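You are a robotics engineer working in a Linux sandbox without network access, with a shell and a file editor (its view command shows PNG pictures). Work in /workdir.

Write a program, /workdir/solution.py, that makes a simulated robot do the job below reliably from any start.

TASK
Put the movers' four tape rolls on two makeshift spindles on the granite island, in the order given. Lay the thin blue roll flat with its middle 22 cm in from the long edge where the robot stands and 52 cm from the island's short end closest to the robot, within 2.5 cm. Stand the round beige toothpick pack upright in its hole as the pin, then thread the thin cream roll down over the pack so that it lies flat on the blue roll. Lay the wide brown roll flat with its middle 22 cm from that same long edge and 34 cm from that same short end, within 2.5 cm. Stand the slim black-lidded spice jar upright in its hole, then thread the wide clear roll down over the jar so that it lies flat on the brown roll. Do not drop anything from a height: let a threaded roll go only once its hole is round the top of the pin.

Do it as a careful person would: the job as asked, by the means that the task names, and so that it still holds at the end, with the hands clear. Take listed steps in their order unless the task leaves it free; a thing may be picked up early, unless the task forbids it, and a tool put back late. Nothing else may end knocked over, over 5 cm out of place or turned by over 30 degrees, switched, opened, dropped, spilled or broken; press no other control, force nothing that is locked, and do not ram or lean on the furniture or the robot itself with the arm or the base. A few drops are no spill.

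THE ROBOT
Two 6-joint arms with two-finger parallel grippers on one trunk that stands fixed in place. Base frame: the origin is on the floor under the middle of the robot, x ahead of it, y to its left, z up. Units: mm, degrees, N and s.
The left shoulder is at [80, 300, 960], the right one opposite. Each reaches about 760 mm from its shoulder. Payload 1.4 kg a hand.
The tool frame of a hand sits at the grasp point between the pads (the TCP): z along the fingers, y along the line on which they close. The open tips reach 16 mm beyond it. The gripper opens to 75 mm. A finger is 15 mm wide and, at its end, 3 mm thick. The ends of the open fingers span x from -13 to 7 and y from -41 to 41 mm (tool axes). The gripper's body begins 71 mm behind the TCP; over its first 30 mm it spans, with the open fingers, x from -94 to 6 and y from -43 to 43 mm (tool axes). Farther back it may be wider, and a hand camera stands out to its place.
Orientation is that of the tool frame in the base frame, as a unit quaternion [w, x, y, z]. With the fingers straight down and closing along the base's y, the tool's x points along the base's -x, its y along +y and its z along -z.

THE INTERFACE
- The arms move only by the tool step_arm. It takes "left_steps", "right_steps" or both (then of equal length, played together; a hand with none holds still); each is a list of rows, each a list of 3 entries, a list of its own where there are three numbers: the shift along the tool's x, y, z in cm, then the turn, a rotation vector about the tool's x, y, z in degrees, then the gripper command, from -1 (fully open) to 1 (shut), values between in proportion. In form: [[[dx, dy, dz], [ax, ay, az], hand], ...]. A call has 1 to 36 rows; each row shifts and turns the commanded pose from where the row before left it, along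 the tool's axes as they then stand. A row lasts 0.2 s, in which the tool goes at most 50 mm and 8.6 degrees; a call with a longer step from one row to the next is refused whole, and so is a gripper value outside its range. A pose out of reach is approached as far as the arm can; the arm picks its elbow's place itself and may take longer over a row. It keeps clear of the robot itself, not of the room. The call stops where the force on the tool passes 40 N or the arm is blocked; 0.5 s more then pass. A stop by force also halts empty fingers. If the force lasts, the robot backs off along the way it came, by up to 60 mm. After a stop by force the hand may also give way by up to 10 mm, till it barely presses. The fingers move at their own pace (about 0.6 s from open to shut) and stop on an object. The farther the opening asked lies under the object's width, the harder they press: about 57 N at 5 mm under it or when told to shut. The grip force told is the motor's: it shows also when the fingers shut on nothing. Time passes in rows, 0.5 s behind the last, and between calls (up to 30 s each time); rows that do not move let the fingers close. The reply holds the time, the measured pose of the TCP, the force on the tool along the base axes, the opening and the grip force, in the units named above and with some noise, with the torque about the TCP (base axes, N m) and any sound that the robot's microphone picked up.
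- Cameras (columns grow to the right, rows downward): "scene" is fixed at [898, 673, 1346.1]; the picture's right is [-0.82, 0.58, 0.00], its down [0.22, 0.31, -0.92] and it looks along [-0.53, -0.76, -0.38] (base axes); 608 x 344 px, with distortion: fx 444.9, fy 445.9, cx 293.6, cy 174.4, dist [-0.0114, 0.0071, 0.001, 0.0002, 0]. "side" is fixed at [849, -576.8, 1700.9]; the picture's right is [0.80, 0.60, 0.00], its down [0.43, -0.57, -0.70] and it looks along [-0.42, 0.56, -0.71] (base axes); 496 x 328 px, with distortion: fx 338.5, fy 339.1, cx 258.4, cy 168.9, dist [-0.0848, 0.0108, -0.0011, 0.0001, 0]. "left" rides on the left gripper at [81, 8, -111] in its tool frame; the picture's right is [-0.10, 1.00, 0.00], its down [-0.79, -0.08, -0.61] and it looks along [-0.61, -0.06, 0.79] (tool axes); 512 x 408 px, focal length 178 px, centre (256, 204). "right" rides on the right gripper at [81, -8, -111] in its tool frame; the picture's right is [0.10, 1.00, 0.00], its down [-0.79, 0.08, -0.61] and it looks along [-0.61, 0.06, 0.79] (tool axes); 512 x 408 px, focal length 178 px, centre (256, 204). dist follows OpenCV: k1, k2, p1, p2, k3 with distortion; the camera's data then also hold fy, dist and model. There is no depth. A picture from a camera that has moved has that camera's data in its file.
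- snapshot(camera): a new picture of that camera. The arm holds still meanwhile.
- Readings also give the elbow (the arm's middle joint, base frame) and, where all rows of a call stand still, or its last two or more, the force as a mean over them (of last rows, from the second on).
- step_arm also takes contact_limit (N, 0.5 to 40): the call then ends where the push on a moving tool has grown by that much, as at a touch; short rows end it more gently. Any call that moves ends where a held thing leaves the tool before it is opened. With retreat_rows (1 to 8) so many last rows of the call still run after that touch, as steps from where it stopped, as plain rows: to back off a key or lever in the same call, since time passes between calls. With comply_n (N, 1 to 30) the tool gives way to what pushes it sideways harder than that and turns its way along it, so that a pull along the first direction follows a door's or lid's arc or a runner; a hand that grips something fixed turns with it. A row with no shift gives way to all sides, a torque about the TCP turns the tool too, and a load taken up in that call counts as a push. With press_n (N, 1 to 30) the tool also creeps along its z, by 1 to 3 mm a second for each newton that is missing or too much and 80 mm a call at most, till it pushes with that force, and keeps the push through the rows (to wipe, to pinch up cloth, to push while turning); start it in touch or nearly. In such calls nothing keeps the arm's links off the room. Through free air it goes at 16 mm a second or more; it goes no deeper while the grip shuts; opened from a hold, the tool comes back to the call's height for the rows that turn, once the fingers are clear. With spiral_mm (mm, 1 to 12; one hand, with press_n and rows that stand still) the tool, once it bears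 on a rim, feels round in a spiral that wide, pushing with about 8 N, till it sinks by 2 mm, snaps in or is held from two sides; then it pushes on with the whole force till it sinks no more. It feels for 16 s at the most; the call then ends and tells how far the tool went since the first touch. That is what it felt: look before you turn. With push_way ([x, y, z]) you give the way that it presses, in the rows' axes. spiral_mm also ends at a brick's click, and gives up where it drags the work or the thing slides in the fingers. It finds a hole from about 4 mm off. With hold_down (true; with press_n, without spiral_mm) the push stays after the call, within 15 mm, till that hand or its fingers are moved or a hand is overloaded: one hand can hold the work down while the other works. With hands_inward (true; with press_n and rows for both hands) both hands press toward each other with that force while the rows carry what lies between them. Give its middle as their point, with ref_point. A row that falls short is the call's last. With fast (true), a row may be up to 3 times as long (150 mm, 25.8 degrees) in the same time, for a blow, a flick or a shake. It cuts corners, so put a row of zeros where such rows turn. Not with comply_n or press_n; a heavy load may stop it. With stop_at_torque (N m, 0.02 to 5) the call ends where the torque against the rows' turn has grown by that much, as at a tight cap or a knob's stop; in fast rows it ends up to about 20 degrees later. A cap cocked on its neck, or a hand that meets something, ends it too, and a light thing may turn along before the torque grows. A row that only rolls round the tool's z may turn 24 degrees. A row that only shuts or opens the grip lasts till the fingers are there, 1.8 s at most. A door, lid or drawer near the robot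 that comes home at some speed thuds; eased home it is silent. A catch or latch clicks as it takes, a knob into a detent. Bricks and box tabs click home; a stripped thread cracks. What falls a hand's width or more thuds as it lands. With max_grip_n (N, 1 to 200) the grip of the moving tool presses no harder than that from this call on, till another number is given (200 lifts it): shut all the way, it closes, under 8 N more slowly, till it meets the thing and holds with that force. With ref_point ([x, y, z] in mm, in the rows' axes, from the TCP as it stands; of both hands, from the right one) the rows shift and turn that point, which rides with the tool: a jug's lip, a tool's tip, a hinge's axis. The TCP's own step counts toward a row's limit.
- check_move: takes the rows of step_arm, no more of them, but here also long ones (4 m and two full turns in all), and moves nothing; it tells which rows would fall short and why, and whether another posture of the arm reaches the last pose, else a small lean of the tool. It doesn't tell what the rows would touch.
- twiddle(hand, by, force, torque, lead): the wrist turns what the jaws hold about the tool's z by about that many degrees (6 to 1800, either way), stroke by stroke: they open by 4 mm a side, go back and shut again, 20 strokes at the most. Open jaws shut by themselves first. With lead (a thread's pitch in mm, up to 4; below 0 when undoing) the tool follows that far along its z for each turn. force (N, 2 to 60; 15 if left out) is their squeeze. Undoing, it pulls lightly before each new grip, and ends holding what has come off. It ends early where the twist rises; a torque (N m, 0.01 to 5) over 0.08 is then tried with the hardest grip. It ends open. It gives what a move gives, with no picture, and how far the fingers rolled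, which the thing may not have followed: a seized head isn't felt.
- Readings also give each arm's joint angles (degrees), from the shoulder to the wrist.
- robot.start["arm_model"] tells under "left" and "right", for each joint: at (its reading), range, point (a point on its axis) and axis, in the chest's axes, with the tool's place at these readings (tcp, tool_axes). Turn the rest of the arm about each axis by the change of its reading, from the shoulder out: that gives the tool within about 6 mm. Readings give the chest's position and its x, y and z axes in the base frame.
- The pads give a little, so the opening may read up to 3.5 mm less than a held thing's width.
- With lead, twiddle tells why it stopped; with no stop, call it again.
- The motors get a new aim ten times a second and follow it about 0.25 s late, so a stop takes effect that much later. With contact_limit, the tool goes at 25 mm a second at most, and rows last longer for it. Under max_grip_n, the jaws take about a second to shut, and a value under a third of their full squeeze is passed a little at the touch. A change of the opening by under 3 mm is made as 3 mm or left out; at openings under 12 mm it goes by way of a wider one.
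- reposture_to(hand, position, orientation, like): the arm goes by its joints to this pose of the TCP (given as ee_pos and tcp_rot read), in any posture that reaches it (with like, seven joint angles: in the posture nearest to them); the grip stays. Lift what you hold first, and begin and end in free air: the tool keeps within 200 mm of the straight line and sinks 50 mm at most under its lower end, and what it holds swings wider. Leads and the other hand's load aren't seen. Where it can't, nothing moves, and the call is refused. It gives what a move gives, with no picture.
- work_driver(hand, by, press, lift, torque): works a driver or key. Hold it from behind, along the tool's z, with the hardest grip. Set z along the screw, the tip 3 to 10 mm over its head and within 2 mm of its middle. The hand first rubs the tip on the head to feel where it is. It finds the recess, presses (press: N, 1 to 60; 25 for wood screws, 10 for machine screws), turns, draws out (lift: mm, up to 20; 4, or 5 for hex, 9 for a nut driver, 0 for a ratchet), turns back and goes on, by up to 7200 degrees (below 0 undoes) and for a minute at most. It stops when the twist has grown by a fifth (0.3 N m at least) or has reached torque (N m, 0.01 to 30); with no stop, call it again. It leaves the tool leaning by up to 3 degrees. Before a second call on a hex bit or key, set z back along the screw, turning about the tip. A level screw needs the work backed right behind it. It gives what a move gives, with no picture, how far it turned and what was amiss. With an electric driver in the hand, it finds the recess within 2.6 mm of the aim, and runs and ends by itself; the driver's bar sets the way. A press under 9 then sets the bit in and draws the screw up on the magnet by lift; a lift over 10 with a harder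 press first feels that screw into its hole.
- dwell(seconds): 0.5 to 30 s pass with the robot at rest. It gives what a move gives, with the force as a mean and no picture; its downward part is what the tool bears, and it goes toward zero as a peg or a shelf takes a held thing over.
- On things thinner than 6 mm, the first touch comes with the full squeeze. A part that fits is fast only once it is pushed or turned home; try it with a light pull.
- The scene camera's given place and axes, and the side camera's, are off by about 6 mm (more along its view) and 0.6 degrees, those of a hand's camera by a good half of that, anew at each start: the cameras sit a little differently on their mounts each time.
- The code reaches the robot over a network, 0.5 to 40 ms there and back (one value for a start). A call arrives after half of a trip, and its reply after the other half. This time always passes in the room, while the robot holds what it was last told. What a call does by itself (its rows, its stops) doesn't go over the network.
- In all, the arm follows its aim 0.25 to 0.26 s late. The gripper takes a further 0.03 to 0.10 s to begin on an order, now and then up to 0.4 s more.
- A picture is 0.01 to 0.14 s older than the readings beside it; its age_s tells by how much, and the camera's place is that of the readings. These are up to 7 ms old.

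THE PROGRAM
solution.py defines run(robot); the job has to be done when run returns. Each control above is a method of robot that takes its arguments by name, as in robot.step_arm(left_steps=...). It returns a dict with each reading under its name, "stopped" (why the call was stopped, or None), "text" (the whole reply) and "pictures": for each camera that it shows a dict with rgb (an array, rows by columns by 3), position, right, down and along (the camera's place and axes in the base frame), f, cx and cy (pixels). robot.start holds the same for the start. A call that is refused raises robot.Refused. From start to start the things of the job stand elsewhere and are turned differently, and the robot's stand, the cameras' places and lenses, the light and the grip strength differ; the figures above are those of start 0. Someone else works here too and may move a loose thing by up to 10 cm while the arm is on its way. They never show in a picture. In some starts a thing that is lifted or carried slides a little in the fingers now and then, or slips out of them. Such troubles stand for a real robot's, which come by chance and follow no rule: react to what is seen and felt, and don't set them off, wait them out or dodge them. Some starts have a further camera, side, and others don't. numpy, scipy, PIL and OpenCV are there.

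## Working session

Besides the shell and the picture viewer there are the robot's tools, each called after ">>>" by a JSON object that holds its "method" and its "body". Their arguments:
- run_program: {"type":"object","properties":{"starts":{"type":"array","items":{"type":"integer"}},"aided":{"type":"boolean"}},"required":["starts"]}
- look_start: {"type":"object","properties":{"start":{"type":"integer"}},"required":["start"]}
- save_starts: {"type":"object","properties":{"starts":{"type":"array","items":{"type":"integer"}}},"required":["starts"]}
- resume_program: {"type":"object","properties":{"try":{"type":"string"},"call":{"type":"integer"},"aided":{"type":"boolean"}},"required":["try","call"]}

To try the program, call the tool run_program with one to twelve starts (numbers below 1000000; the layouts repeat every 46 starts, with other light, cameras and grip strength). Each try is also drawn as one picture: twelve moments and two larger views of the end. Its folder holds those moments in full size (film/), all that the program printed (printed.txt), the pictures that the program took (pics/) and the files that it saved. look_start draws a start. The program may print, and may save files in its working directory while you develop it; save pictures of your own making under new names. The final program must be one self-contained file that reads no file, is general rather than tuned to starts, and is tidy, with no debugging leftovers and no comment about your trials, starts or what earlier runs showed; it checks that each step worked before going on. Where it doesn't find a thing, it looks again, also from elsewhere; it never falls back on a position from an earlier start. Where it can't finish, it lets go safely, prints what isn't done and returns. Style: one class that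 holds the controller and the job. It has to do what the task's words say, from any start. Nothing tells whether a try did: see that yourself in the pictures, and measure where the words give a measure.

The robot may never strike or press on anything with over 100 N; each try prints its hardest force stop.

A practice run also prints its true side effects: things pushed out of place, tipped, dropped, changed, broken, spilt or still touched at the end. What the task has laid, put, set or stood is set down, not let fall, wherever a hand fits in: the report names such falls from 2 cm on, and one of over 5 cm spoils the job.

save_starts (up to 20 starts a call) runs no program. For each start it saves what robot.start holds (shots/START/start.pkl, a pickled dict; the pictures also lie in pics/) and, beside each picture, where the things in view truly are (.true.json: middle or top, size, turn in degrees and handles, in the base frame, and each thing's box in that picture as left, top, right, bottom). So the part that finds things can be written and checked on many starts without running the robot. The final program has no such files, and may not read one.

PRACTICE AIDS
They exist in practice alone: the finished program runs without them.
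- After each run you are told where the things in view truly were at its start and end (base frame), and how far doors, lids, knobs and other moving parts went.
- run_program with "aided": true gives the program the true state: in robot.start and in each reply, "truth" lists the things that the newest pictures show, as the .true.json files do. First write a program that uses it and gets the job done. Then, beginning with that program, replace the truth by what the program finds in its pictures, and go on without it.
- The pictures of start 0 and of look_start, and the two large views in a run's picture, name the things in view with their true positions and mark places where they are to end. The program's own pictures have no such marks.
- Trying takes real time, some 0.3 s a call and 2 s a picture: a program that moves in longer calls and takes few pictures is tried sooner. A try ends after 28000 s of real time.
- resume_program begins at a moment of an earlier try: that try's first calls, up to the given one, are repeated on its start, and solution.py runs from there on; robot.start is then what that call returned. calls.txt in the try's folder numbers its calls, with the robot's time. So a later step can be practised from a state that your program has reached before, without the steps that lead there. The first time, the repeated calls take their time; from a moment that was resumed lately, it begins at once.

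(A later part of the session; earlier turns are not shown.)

>>> {"method": "run_program", "body": {"starts": [366,372,385,391,406,409,421,429,452,455,467,475]}}

```text
start 366: the program ran to its end; ended at 278 s after 293 calls; force stops 0; side effects: none; picture: runs/048_start366/film.png
truly, at the start (base frame, mm): masking tape roll middle [400.0, 100.0, 926.0], turned 83.0 degrees; near corner of the island top [490.0, 250.0, 914.0], turned -90.0 degrees; toothpick pack middle [650.0, 149.0, 947.0], turned -90.0 degrees; masking tape roll middle [577.0, 10.0, 926.0], turned 104.0 degrees; packing tape roll middle [505.0, 436.0, 938.0], turned -111.0 degrees; paprika jar middle [700.0, 470.0, 964.0], turned 110.0 degrees; packing tape roll middle [570.0, 579.0, 938.0], turned -90.0 degrees; cutlery top drawer middle [549.0, 340.0, 769.0], slid to 0.0 (shut 0.0, open 430.0); permanent marker middle [628.0, -542.0, 923.0], turned -177.0 degrees; toddler drawer middle [547.0, -360.0, 768.0], slid to 0.0 (shut 0.0, open 430.0)
truly, at the end (base frame, mm): masking tape roll middle [554.0, 158.0, 926.0], turned 98.0 degrees; near corner of the island top [490.0, 250.0, 914.0], turned -90.0 degrees; toothpick pack middle [554.0, 153.0, 947.0], turned -93.0 degrees; masking tape roll middle [555.0, 156.0, 950.0], turned 77.0 degrees; packing tape roll middle [552.0, 334.0, 938.0], turned -118.0 degrees; paprika jar middle [548.0, 334.0, 964.0], turned 99.0 degrees; packing tape roll middle [550.0, 329.0, 986.0], turned -104.0 degrees; permanent marker middle [628.0, -542.0, 923.0], turned -177.0 degrees; drinking glass middle [680.0, -350.0, 969.0], turned -90.0 degrees; cutlery top drawer middle [549.0, 340.0, 769.0], slid to 0.0 (shut 0.0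, open 430.0); toddler drawer middle [547.0, -360.0, 768.0], slid to 0.0 (shut 0.0, open 430.0); drinking glass middle [670.0, -250.0, 969.0], turned -90.0 degrees; marker cap middle [632.0, -596.0, 922.0], turned -177.0 degrees
truly, parts that move: cutlery top drawer slides from 0 (shut) to 430 (open) mm: 0 at the start, 0 to 0 on the way, 0 at the end; toddler drawer slides from 0 (shut) to 430 (open) mm: 0 at the start, 0 to 0 on the way, 0 at the end; cutlery second drawer slides from 0 (shut) to 430 (open) mm: 0 at the start, 0 to 0 on the way, 0 at the end
Both spindles are done.

start 372: the program ran to its end; ended at 298 s after 302 calls; force stops 0; side effects: none; picture: runs/048_start372/film.png
truly, at the start (base frame, mm): masking tape roll middle [567.0, -89.0, 926.0], turned 99.0 degrees; near corner of the island top [540.0, 100.0, 914.0], turned -90.0 degrees; toothpick pack middle [700.0, -117.0, 947.0], turned -90.0 degrees; masking tape roll middle [620.0, -227.0, 926.0], turned -90.0 degrees; packing tape roll middle [482.0, 207.0, 938.0], turned 91.0 degrees; paprika jar middle [714.0, 109.0, 964.0], turned -24.0 degrees; packing tape roll middle [626.0, 341.0, 938.0], turned 80.0 degrees; cutlery top drawer middle [599.0, 190.0, 769.0], slid to 0.0 (shut 0.0, open 430.0); toddler drawer middle [597.0, -510.0, 768.0], slid to 0.0 (shut 0.0, open 430.0); drinking glass middle [720.0, -400.0, 969.0], turned -90.0 degrees
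truly, at the end (base frame, mm): masking tape roll middle [603.0, 6.0, 926.0], turned 107.0 degrees; near corner of the island top [540.0, 100.0, 914.0], turned -90.0 degrees; toothpick pack middle [605.0, 4.0, 947.0], turned -66.0 degrees; masking tape roll middle [604.0, 7.0, 950.0], turned -69.0 degrees; packing tape roll middle [603.0, 186.0, 938.0], turned 93.0 degrees; paprika jar middle [603.0, 190.0, 964.0], turned -39.0 degrees; packing tape roll middle [603.0, 186.0, 986.0], turned 83.0 degrees; drinking glass middle [720.0, -400.0, 969.0], turned -90.0 degrees; toddler drawer middle [597.0, -510.0, 768.0], slid to 0.0 (shut 0.0, open 430.0); drinking glass middle [730.0, -500.0, 969.0], turned -90.0 degrees
truly, parts that move: cutlery top drawer slides from 0 (shut) to 430 (open) mm: 0 at the start, 0 to 0 on the way, 0 at the end; toddler drawer slides from 0 (shut) to 430 (open) mm: 0 at the start, 0 to 0 on the way, 0 at the end; cutlery second drawer slides from 0 (shut) to 430 (open) mm: 0 at the start, 0 to 0 on the way, 0 at the end; wipes tub lid turns from 0 (shut) to 110 (open) degrees: -0 at the start, -0 to -0 on the way, -0 at the end
Both spindles are done.

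start 385: the program ran to its end; ended at 393 s after 391 calls; force stops 0; side effects: none; picture: runs/048_start385/film.png
truly, at the start (base frame, mm): masking tape roll middle [461.0, -135.0, 926.0], turned -74.0 degrees; near corner of the island top [540.0, 0.0, 914.0], turned -90.0 degrees; toothpick pack middle [736.0, -160.0, 947.0], turned -90.0 degrees; masking tape roll middle [601.0, -283.0, 926.0], turned -174.0 degrees; packing tape roll middle [535.0, 116.0, 938.0], turned -61.0 degrees; paprika jar middle [811.0, 259.0, 964.0], turned -90.0 degrees; packing tape roll middle [659.0, 269.0, 938.0], turned 166.0 degrees; cutlery top drawer middle [599.0, 90.0, 769.0], slid to 0.0 (shut 0.0, open 430.0); toddler drawer middle [597.0, -610.0, 768.0], slid to 0.0 (shut 0.0, open 430.0)
truly, at the end (base frame, mm): masking tape roll middle [601.0, -88.0, 926.0], turned -64.0 degrees; near corner of the island top [540.0, 0.0, 914.0], turned -90.0 degrees; toothpick pack middle [603.0, -89.0, 947.0], turned -80.0 degrees; masking tape roll middle [600.0, -86.0, 950.0], turned -150.0 degrees; packing tape roll middle [602.0, 87.0, 938.0], turned -60.0 degrees; paprika jar middle [608.0, 82.0, 964.0], turned -108.0 degrees; packing tape roll middle [607.0, 82.0, 986.0], turned 137.0 degrees; drinking glass middle [720.0, -500.0, 969.0], turned -90.0 degrees
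truly, parts that move: cutlery top drawer slides from 0 (shut) to 430 (open) mm: 0 at the start, 0 to 0 on the way, 0 at the end; toddler drawer slides from 0 (shut) to 430 (open) mm: 0 at the start, 0 to 0 on the way, 0 at the end; cutlery second drawer slides from 0 (shut) to 430 (open) mm: 0 at the start, 0 to 0 on the way, 0 at the end; wipes tub lid turns from 0 (shut) to 110 (open) degrees: -0 at the start, -0 to -0 on the way, -0 at the end
Setback: the blue is not where it was
Both spindles are done.

start 391: the program ran to its end; ended at 379 s after 372 calls; force stops 0; side effects: none; picture: runs/048_start391/film.png
truly, at the start (base frame, mm): masking tape roll middle [456.0, -428.0, 926.0], turned 102.0 degrees; near corner of the island top [490.0, -250.0, 914.0], turned -90.0 degrees; toothpick pack middle [679.0, -410.0, 947.0], turned -90.0 degrees; masking tape roll middle [591.0, -536.0, 926.0], turned 87.0 degrees; packing tape roll middle [400.0, 10.0, 938.0], turned -21.0 degrees; paprika jar middle [762.0, 23.0, 964.0], turned 42.0 degrees; packing tape roll middle [607.0, 59.0, 938.0], turned 138.0 degrees
truly, at the end (base frame, mm): masking tape roll middle [552.0, -344.0, 926.0], turned 118.0 degrees; near corner of the island top [490.0, -250.0, 914.0], turned -90.0 degrees; toothpick pack middle [552.0, -343.0, 947.0], turned -95.0 degrees; masking tape roll middle [555.0, -340.0, 950.0], turned 106.0 degrees; packing tape roll middle [552.0, -167.0, 938.0], turned -62.0 degrees; paprika jar middle [556.0, -171.0, 964.0], turned 21.0 degrees; packing tape roll middle [555.0, -168.0, 986.0], turned 103.0 degrees
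truly, parts that move: cutlery top drawer slides from 0 (shut) to 430 (open) mm: 0 at the start, 0 to 0 on the way, 0 at the end; cutlery second drawer slides from 0 (shut) to 430 (open) mm: 0 at the start, 0 to 0 on the way, 0 at the end; wipes tub lid turns from 0 (shut) to 110 (open) degrees: -0 at the start, -0 to -0 on the way, -0 at the end; toddler drawer slides from 0 (shut) to 430 (open) mm: 0 at the start, 0 to 0 on the way, 0 at the end
Both spindles are done.

start 406: the program ran to its end; ended at 368 s after 370 calls; force stops 0; side effects: none; picture: runs/048_start406/film.png
truly, at the start (base frame, mm): masking tape roll middle [510.0, -186.0, 926.0], turned -86.0 degrees; near corner of the island top [540.0, 0.0, 914.0], turned -90.0 degrees; toothpick pack middle [700.0, -203.0, 947.0], turned -90.0 degrees; masking tape roll middle [620.0, -313.0, 926.0], turned -90.0 degrees; packing tape roll middle [424.0, 134.0, 938.0], turned 173.0 degrees; paprika jar middle [767.0, -13.0, 964.0], turned -91.0 degrees; packing tape roll middle [569.0, 306.0, 938.0], turned 39.0 degrees; cutlery top drawer middle [599.0, 90.0, 769.0], slid to 0.0 (shut 0.0, open 430.0); toddler drawer middle [597.0, -610.0, 768.0], slid to 0.0 (shut 0.0, open 430.0)
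truly, at the end (base frame, mm): masking tape roll middle [604.0, -86.0, 926.0], turned -77.0 degrees; near corner of the island top [540.0, 0.0, 914.0], turned -90.0 degrees; toothpick pack middle [609.0, -86.0, 947.0], turned -78.0 degrees; masking tape roll middle [610.0, -83.0, 950.0], turned -69.0 degrees; packing tape roll middle [607.0, 90.0, 938.0], turned 173.0 degrees; paprika jar middle [610.0, 92.0, 964.0], turned -118.0 degrees; packing tape roll middle [609.0, 89.0, 986.0], turned 8.0 degrees; drinking glass middle [720.0, -500.0, 969.0], turned -90.0 degrees
truly, parts that move: cutlery top drawer slides from 0 (shut) to 430 (open) mm: 0 at the start, 0 to 0 on the way, 0 at the end; toddler drawer slides from 0 (shut) to 430 (open) mm: 0 at the start, 0 to 0 on the way, 0 at the end; cutlery second drawer slides from 0 (shut) to 430 (open) mm: 0 at the start, 0 to 0 on the way, 0 at the end; wipes tub lid turns from 0 (shut) to 110 (open) degrees: -0 at the start, -0 to -0 on the way, -0 at the end
Setback: the pack is not where it was
Both spindles are done.

start 409: the program ran to its end; ended at 368 s after 372 calls; force stops 0; side effects: none; picture: runs/048_start409/film.png
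truly, at the start (base frame, mm): masking tape roll middle [470.0, -131.0, 926.0], turned 78.0 degrees; near corner of the island top [540.0, 0.0, 914.0], turned -90.0 degrees; toothpick pack middle [754.0, -160.0, 947.0], turned -90.0 degrees; masking tape roll middle [674.0, -270.0, 926.0], turned -90.0 degrees; packing tape roll middle [493.0, 110.0, 938.0], turned 78.0 degrees; paprika jar middle [782.0, 45.0, 964.0], turned 8.0 degrees; packing tape roll middle [541.0, 260.0, 938.0], turned 28.0 degrees; cutlery top drawer middle [599.0, 90.0, 769.0], slid to 0.0 (shut 0.0, open 430.0); toddler drawer middle [597.0, -610.0, 768.0], slid to 0.0 (shut 0.0, open 430.0)
truly, at the end (base frame, mm): masking tape roll middle [603.0, -92.0, 926.0], turned 79.0 degrees; near corner of the island top [540.0, 0.0, 914.0], turned -90.0 degrees; toothpick pack middle [604.0, -93.0, 947.0], turned -85.0 degrees; masking tape roll middle [601.0, -90.0, 950.0], turned -81.0 degrees; packing tape roll middle [602.0, 90.0, 938.0], turned 77.0 degrees; paprika jar middle [603.0, 88.0, 964.0], turned 37.0 degrees; packing tape roll middle [602.0, 84.0, 986.0], turned 5.0 degrees; drinking glass middle [720.0, -500.0, 969.0], turned -90.0 degrees
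truly, parts that move: cutlery top drawer slides from 0 (shut) to 430 (open) mm: 0 at the start, 0 to 0 on the way, 0 at the end; toddler drawer slides from 0 (shut) to 430 (open) mm: 0 at the start, 0 to 0 on the way, 0 at the end; cutlery second drawer slides from 0 (shut) to 430 (open) mm: 0 at the start, 0 to 0 on the way, 0 at the end; wipes tub lid turns from 0 (shut) to 110 (open) degrees: -0 at the start, -0 to -0 on the way, -0 at the end
Setback: the pack is not where it was
Both spindles are done.

start 421: the program ran to its end; ended at 562 s after 532 calls; force stops 0; side effects: none; picture: runs/048_start421/film.png
truly, at the start (base frame, mm): masking tape roll middle [502.0, -157.0, 926.0], turned 6.0 degrees; near corner of the island top [540.0, 0.0, 914.0], turned -90.0 degrees; toothpick pack middle [700.0, -116.0, 947.0], turned -90.0 degrees; masking tape roll middle [614.0, -304.0, 926.0], turned -146.0 degrees; packing tape roll middle [598.0, 192.0, 938.0], turned -91.0 degrees; paprika jar middle [829.0, 267.0, 964.0], turned -116.0 degrees; packing tape roll middle [620.0, 314.0, 938.0], turned -90.0 degrees; cutlery top drawer middle [599.0, 90.0, 769.0], slid to 0.0 (shut 0.0, open 430.0); toddler drawer middle [597.0, -610.0, 768.0], slid to 0.0 (shut 0.0, open 430.0)
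truly, at the end (base frame, mm): masking tape roll middle [604.0, -90.0, 926.0], turned 9.0 degrees; near corner of the island top [540.0, 0.0, 914.0], turned -90.0 degrees; toothpick pack middle [605.0, -91.0, 947.0], turned -86.0 degrees; masking tape roll middle [604.0, -86.0, 950.0], turned -122.0 degrees; packing tape roll middle [594.0, 84.0, 938.0], turned -96.0 degrees; paprika jar middle [595.0, 85.0, 964.0], turned -133.0 degrees; packing tape roll middle [596.0, 82.0, 986.0], turned -122.0 degrees; drinking glass middle [720.0, -500.0, 969.0], turned -90.0 degrees
truly, parts that move: cutlery top drawer slides from 0 (shut) to 430 (open) mm: 0 at the start, 0 to 0 on the way, 0 at the end; toddler drawer slides from 0 (shut) to 430 (open) mm: 0 at the start, 0 to 0 on the way, 0 at the end; cutlery second drawer slides from 0 (shut) to 430 (open) mm: 0 at the start, 0 to 0 on the way, 0 at the end; wipes tub lid turns from 0 (shut) to 110 (open) degrees: -0 at the start, -0 to -0 on the way, -0 at the end
Both spindles are done.

start 429: the program ran to its end; ended at 639 s after 629 calls; force stops 0; side effects: none; picture: runs/048_start429/film.png
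truly, at the start (base frame, mm): masking tape roll middle [424.0, -304.0, 926.0], turned -177.0 degrees; near corner of the island top [540.0, -200.0, 914.0], turned -90.0 degrees; toothpick pack middle [700.0, -299.0, 947.0], turned -90.0 degrees; masking tape roll middle [582.0, -420.0, 926.0], turned 114.0 degrees; packing tape roll middle [447.0, 59.0, 938.0], turned -141.0 degrees; paprika jar middle [808.0, 113.0, 964.0], turned 86.0 degrees; packing tape roll middle [620.0, 131.0, 938.0], turned -90.0 degrees
truly, at the end (base frame, mm): masking tape roll middle [601.0, -292.0, 926.0], turned -169.0 degrees; near corner of the island top [540.0, -200.0, 914.0], turned -90.0 degrees; toothpick pack middle [598.0, -293.0, 947.0], turned -91.0 degrees; masking tape roll middle [598.0, -288.0, 950.0], turned 89.0 degrees; packing tape roll middle [603.0, -114.0, 938.0], turned -177.0 degrees; paprika jar middle [605.0, -117.0, 964.0], turned 52.0 degrees; packing tape roll middle [604.0, -118.0, 986.0], turned -124.0 degrees
truly, parts that move: cutlery top drawer slides from 0 (shut) to 430 (open) mm: 0 at the start, 0 to 0 on the way, 0 at the end; cutlery second drawer slides from 0 (shut) to 430 (open) mm: 0 at the start, 0 to 0 on the way, 0 at the end; toddler drawer slides from 0 (shut) to 430 (open) mm: 0 at the start, 0 to 0 on the way, 0 at the end
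Setback: the clear does not go down
Both spindles are done.

start 452: the program ran to its end; ended at 405 s after 413 calls; force stops 0; side effects: none; picture: runs/048_start452/film.png
truly, at the start (base frame, mm): masking tape roll middle [510.0, -186.0, 926.0], turned -86.0 degrees; near corner of the island top [540.0, 0.0, 914.0], turned -90.0 degrees; toothpick pack middle [700.0, -203.0, 947.0], turned -90.0 degrees; masking tape roll middle [620.0, -313.0, 926.0], turned -90.0 degrees; packing tape roll middle [424.0, 134.0, 938.0], turned 173.0 degrees; paprika jar middle [767.0, -13.0, 964.0], turned -91.0 degrees; packing tape roll middle [569.0, 306.0, 938.0], turned 39.0 degrees; cutlery top drawer middle [599.0, 90.0, 769.0], slid to 0.0 (shut 0.0, open 430.0); toddler drawer middle [597.0, -610.0, 768.0], slid to 0.0 (shut 0.0, open 430.0)
truly, at the end (base frame, mm): masking tape roll middle [601.0, -85.0, 926.0], turned -79.0 degrees; near corner of the island top [540.0, 0.0, 914.0], turned -90.0 degrees; toothpick pack middle [601.0, -86.0, 947.0], turned -78.0 degrees; masking tape roll middle [602.0, -83.0, 950.0], turned -64.0 degrees; packing tape roll middle [606.0, 93.0, 938.0], turned 176.0 degrees; paprika jar middle [605.0, 94.0, 964.0], turned -106.0 degrees; packing tape roll middle [606.0, 91.0, 986.0], turned 20.0 degrees; drinking glass middle [720.0, -500.0, 969.0], turned -90.0 degrees
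truly, parts that move: cutlery top drawer slides from 0 (shut) to 430 (open) mm: 0 at the start, 0 to 0 on the way, 0 at the end; toddler drawer slides from 0 (shut) to 430 (open) mm: 0 at the start, 0 to 0 on the way, 0 at the end; cutlery second drawer slides from 0 (shut) to 430 (open) mm: 0 at the start, 0 to 0 on the way, 0 at the end; wipes tub lid turns from 0 (shut) to 110 (open) degrees: -0 at the start, -0 to -0 on the way, -0 at the end
Both spindles are done.

start 455: the program ran to its end; ended at 369 s after 371 calls; force stops 0; side effects: none; picture: runs/048_start455/film.png
truly, at the start (base frame, mm): masking tape roll middle [470.0, -131.0, 926.0], turned 78.0 degrees; near corner of the island top [540.0, 0.0, 914.0], turned -90.0 degrees; toothpick pack middle [754.0, -160.0, 947.0], turned -90.0 degrees; masking tape roll middle [674.0, -270.0, 926.0], turned -90.0 degrees; packing tape roll middle [493.0, 110.0, 938.0], turned 78.0 degrees; paprika jar middle [782.0, 45.0, 964.0], turned 8.0 degrees; packing tape roll middle [541.0, 260.0, 938.0], turned 28.0 degrees; cutlery top drawer middle [599.0, 90.0, 769.0], slid to 0.0 (shut 0.0, open 430.0); toddler drawer middle [597.0, -610.0, 768.0], slid to 0.0 (shut 0.0, open 430.0)
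truly, at the end (base frame, mm): masking tape roll middle [603.0, -93.0, 926.0], turned 80.0 degrees; near corner of the island top [540.0, 0.0, 914.0], turned -90.0 degrees; toothpick pack middle [606.0, -94.0, 947.0], turned -80.0 degrees; masking tape roll middle [604.0, -92.0, 950.0], turned -80.0 degrees; packing tape roll middle [603.0, 90.0, 938.0], turned 77.0 degrees; paprika jar middle [603.0, 86.0, 964.0], turned 37.0 degrees; packing tape roll middle [602.0, 83.0, 986.0], turned 4.0 degrees; drinking glass middle [720.0, -500.0, 969.0], turned -90.0 degrees
truly, parts that move: cutlery top drawer slides from 0 (shut) to 430 (open) mm: 0 at the start, 0 to 0 on the way, 0 at the end; toddler drawer slides from 0 (shut) to 430 (open) mm: 0 at the start, 0 to 0 on the way, 0 at the end; cutlery second drawer slides from 0 (shut) to 430 (open) mm: 0 at the start, 0 to 0 on the way, 0 at the end; wipes tub lid turns from 0 (shut) to 110 (open) degrees: -0 at the start, -0 to -0 on the way, -0 at the end
Both spindles are done.

start 467: the program ran to its end; ended at 691 s after 672 calls; force stops 0; side effects: none; picture: runs/048_start467/film.png
truly, at the start (base frame, mm): masking tape roll middle [502.0, -157.0, 926.0], turned 6.0 degrees; near corner of the island top [540.0, 0.0, 914.0], turned -90.0 degrees; toothpick pack middle [700.0, -116.0, 947.0], turned -90.0 degrees; masking tape roll middle [614.0, -304.0, 926.0], turned -146.0 degrees; packing tape roll middle [598.0, 192.0, 938.0], turned -91.0 degrees; paprika jar middle [829.0, 267.0, 964.0], turned -116.0 degrees; packing tape roll middle [620.0, 314.0, 938.0], turned -90.0 degrees; cutlery top drawer middle [599.0, 90.0, 769.0], slid to 0.0 (shut 0.0, open 430.0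); toddler drawer middle [597.0, -610.0, 768.0], slid to 0.0 (shut 0.0, open 430.0)
truly, at the end (base frame, mm): masking tape roll middle [600.0, -91.0, 926.0], turned 8.0 degrees; near corner of the island top [540.0, 0.0, 914.0], turned -90.0 degrees; toothpick pack middle [603.0, -94.0, 947.0], turned -97.0 degrees; masking tape roll middle [606.0, -89.0, 950.0], turned -125.0 degrees; packing tape roll middle [601.0, 85.0, 938.0], turned -90.0 degrees; paprika jar middle [602.0, 86.0, 964.0], turned -142.0 degrees; packing tape roll middle [604.0, 88.0, 986.0], turned -121.0 degrees; drinking glass middle [720.0, -500.0, 969.0], turned -90.0 degrees
truly, parts that move: cutlery top drawer slides from 0 (shut) to 430 (open) mm: 0 at the start, 0 to 0 on the way, 0 at the end; toddler drawer slides from 0 (shut) to 430 (open) mm: 0 at the start, 0 to 0 on the way, 0 at the end; wipes tub lid turns from 0 (shut) to 110 (open) degrees: -0 at the start, -0 to -0 on the way, -0 at the end; cutlery second drawer slides from 0 (shut) to 430 (open) mm: 0 at the start, 0 to 0 on the way, 0 at the end
Setback: the fingers do not get round the jar
Both spindles are done.

start 475: the program ran to its end; ended at 585 s after 579 calls; force stops 0; side effects: none; picture: runs/048_start475/film.png
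truly, at the start (base frame, mm): masking tape roll middle [424.0, -304.0, 926.0], turned -177.0 degrees; near corner of the island top [540.0, -200.0, 914.0], turned -90.0 degrees; toothpick pack middle [700.0, -299.0, 947.0], turned -90.0 degrees; masking tape roll middle [582.0, -420.0, 926.0], turned 114.0 degrees; packing tape roll middle [447.0, 59.0, 938.0], turned -141.0 degrees; paprika jar middle [808.0, 113.0, 964.0], turned 86.0 degrees; packing tape roll middle [620.0, 131.0, 938.0], turned -90.0 degrees
truly, at the end (base frame, mm): masking tape roll middle [603.0, -294.0, 926.0], turned -170.0 degrees; near corner of the island top [540.0, -200.0, 914.0], turned -90.0 degrees; toothpick pack middle [604.0, -298.0, 947.0], turned -90.0 degrees; masking tape roll middle [602.0, -294.0, 950.0], turned 89.0 degrees; packing tape roll middle [604.0, -117.0, 938.0], turned -168.0 degrees; paprika jar middle [608.0, -127.0, 964.0], turned 74.0 degrees; packing tape roll middle [607.0, -125.0, 986.0], turned -126.0 degrees
truly, parts that move: cutlery top drawer slides from 0 (shut) to 430 (open) mm: 0 at the start, 0 to 0 on the way, 0 at the end; cutlery second drawer slides from 0 (shut) to 430 (open) mm: 0 at the start, 0 to 0 on the way, 0 at the end; toddler drawer slides from 0 (shut) to 430 (open) mm: 0 at the start, 0 to 0 on the way, 0 at the end
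Both spindles are done.
```

```bash
cd /workdir; md5sum solution.py runs/047_start352/solution.py runs/048_start475/solution.py; grep -c "^class " solution.py; grep -nE "open\(|truth|pickle|imwrite" solution.py; cat runs/04[78]_*/printed.txt | sed -E 's/(blue|cream|brown|clear|pack|jar)/X/' | sort | uniq -c
```

```text
e2b2807fe81be3f908bd9020d453eb0f  solution.py
e2b2807fe81be3f908bd9020d453eb0f  runs/047_start352/solution.py
e2b2807fe81be3f908bd9020d453eb0f  runs/048_start475/solution.py
1
     24 Both spindles are done.
      1 Setback: the X does not go down
      1 Setback: the X does not line up
      6 Setback: the X is not where it was
      2 Setback: the fingers do not get round the X
```

View /workdir/runs/048_start475/film.png

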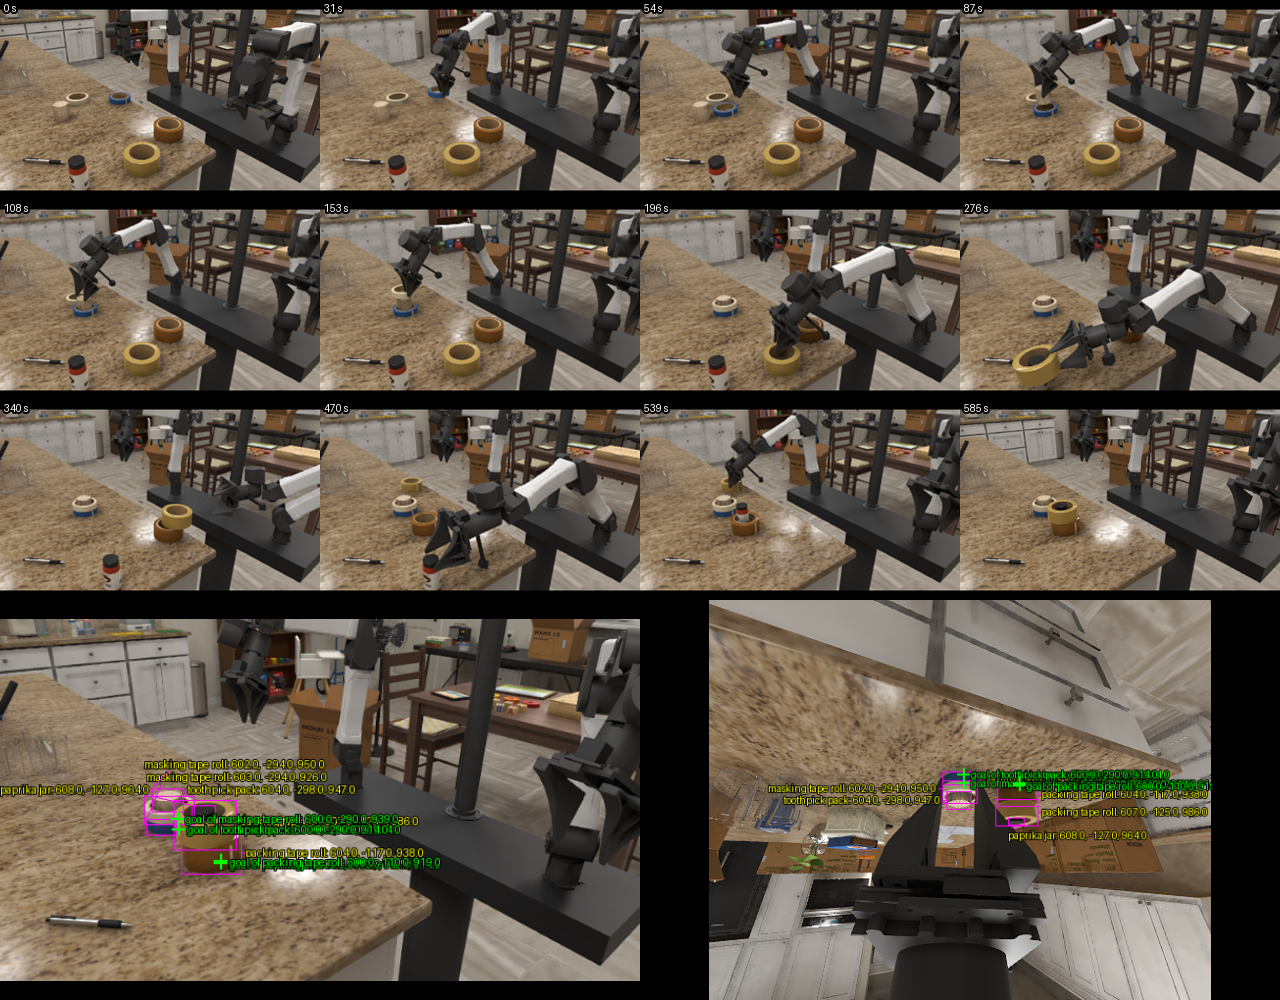

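```bash
cd /workdir && md5sum solution.py && wc -l solution.py && python3 -m py_compile solution.py && echo compiled && grep -nE "^class |^def |open\(|truth|imwrite|pickle|\.save\(" solution.py; ls runs | tail -26; find runs/047* runs/048* -name 'solution*.py' -exec md5sum {} + 2>/dev/null | awk '{print $1}' | sort | uniq -c
```

```text
e2b2807fe81be3f908bd9020d453eb0f  solution.py
1313 solution.py
compiled
55:def thing(*tubes):
61:def roll(paint, radius, height):
79:def placing(name, hosts, spot, rise=20, fall=0, drag=0, pitch=0, task=None):
127:def unit(vectors):
131:def turn(rotation_vector):
135:def twist(axes):
139:def frame(point, axes=np.eye(3)):
146:def facing(heading, tilt):
151:def ahead(tools, up=UP):
156:def between(start, end, pace):
164:def carried(by, pose):
169:def cheapest(plans):
173:def blur(image, sigma):
177:def project(view, points):
182:def cells(view, points):
189:def sample(image, pixels):
193:def cast(name, pose, rays):
219:def climb(score, start, spread, rounds, rng):
230:class Job:
1312:def run(robot):
046_start375
046_start383
047_start352
047_start353
047_start355
047_start356
047_start357
047_start358
047_start359
047_start361
047_start362
047_start364
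047_start365
047_start367
048_start366
048_start372
048_start385
048_start391
048_start406
048_start409
048_start421
048_start429
048_start452
048_start455
048_start467
048_start475
     24 e2b2807fe81be3f908bd9020d453eb0f
```

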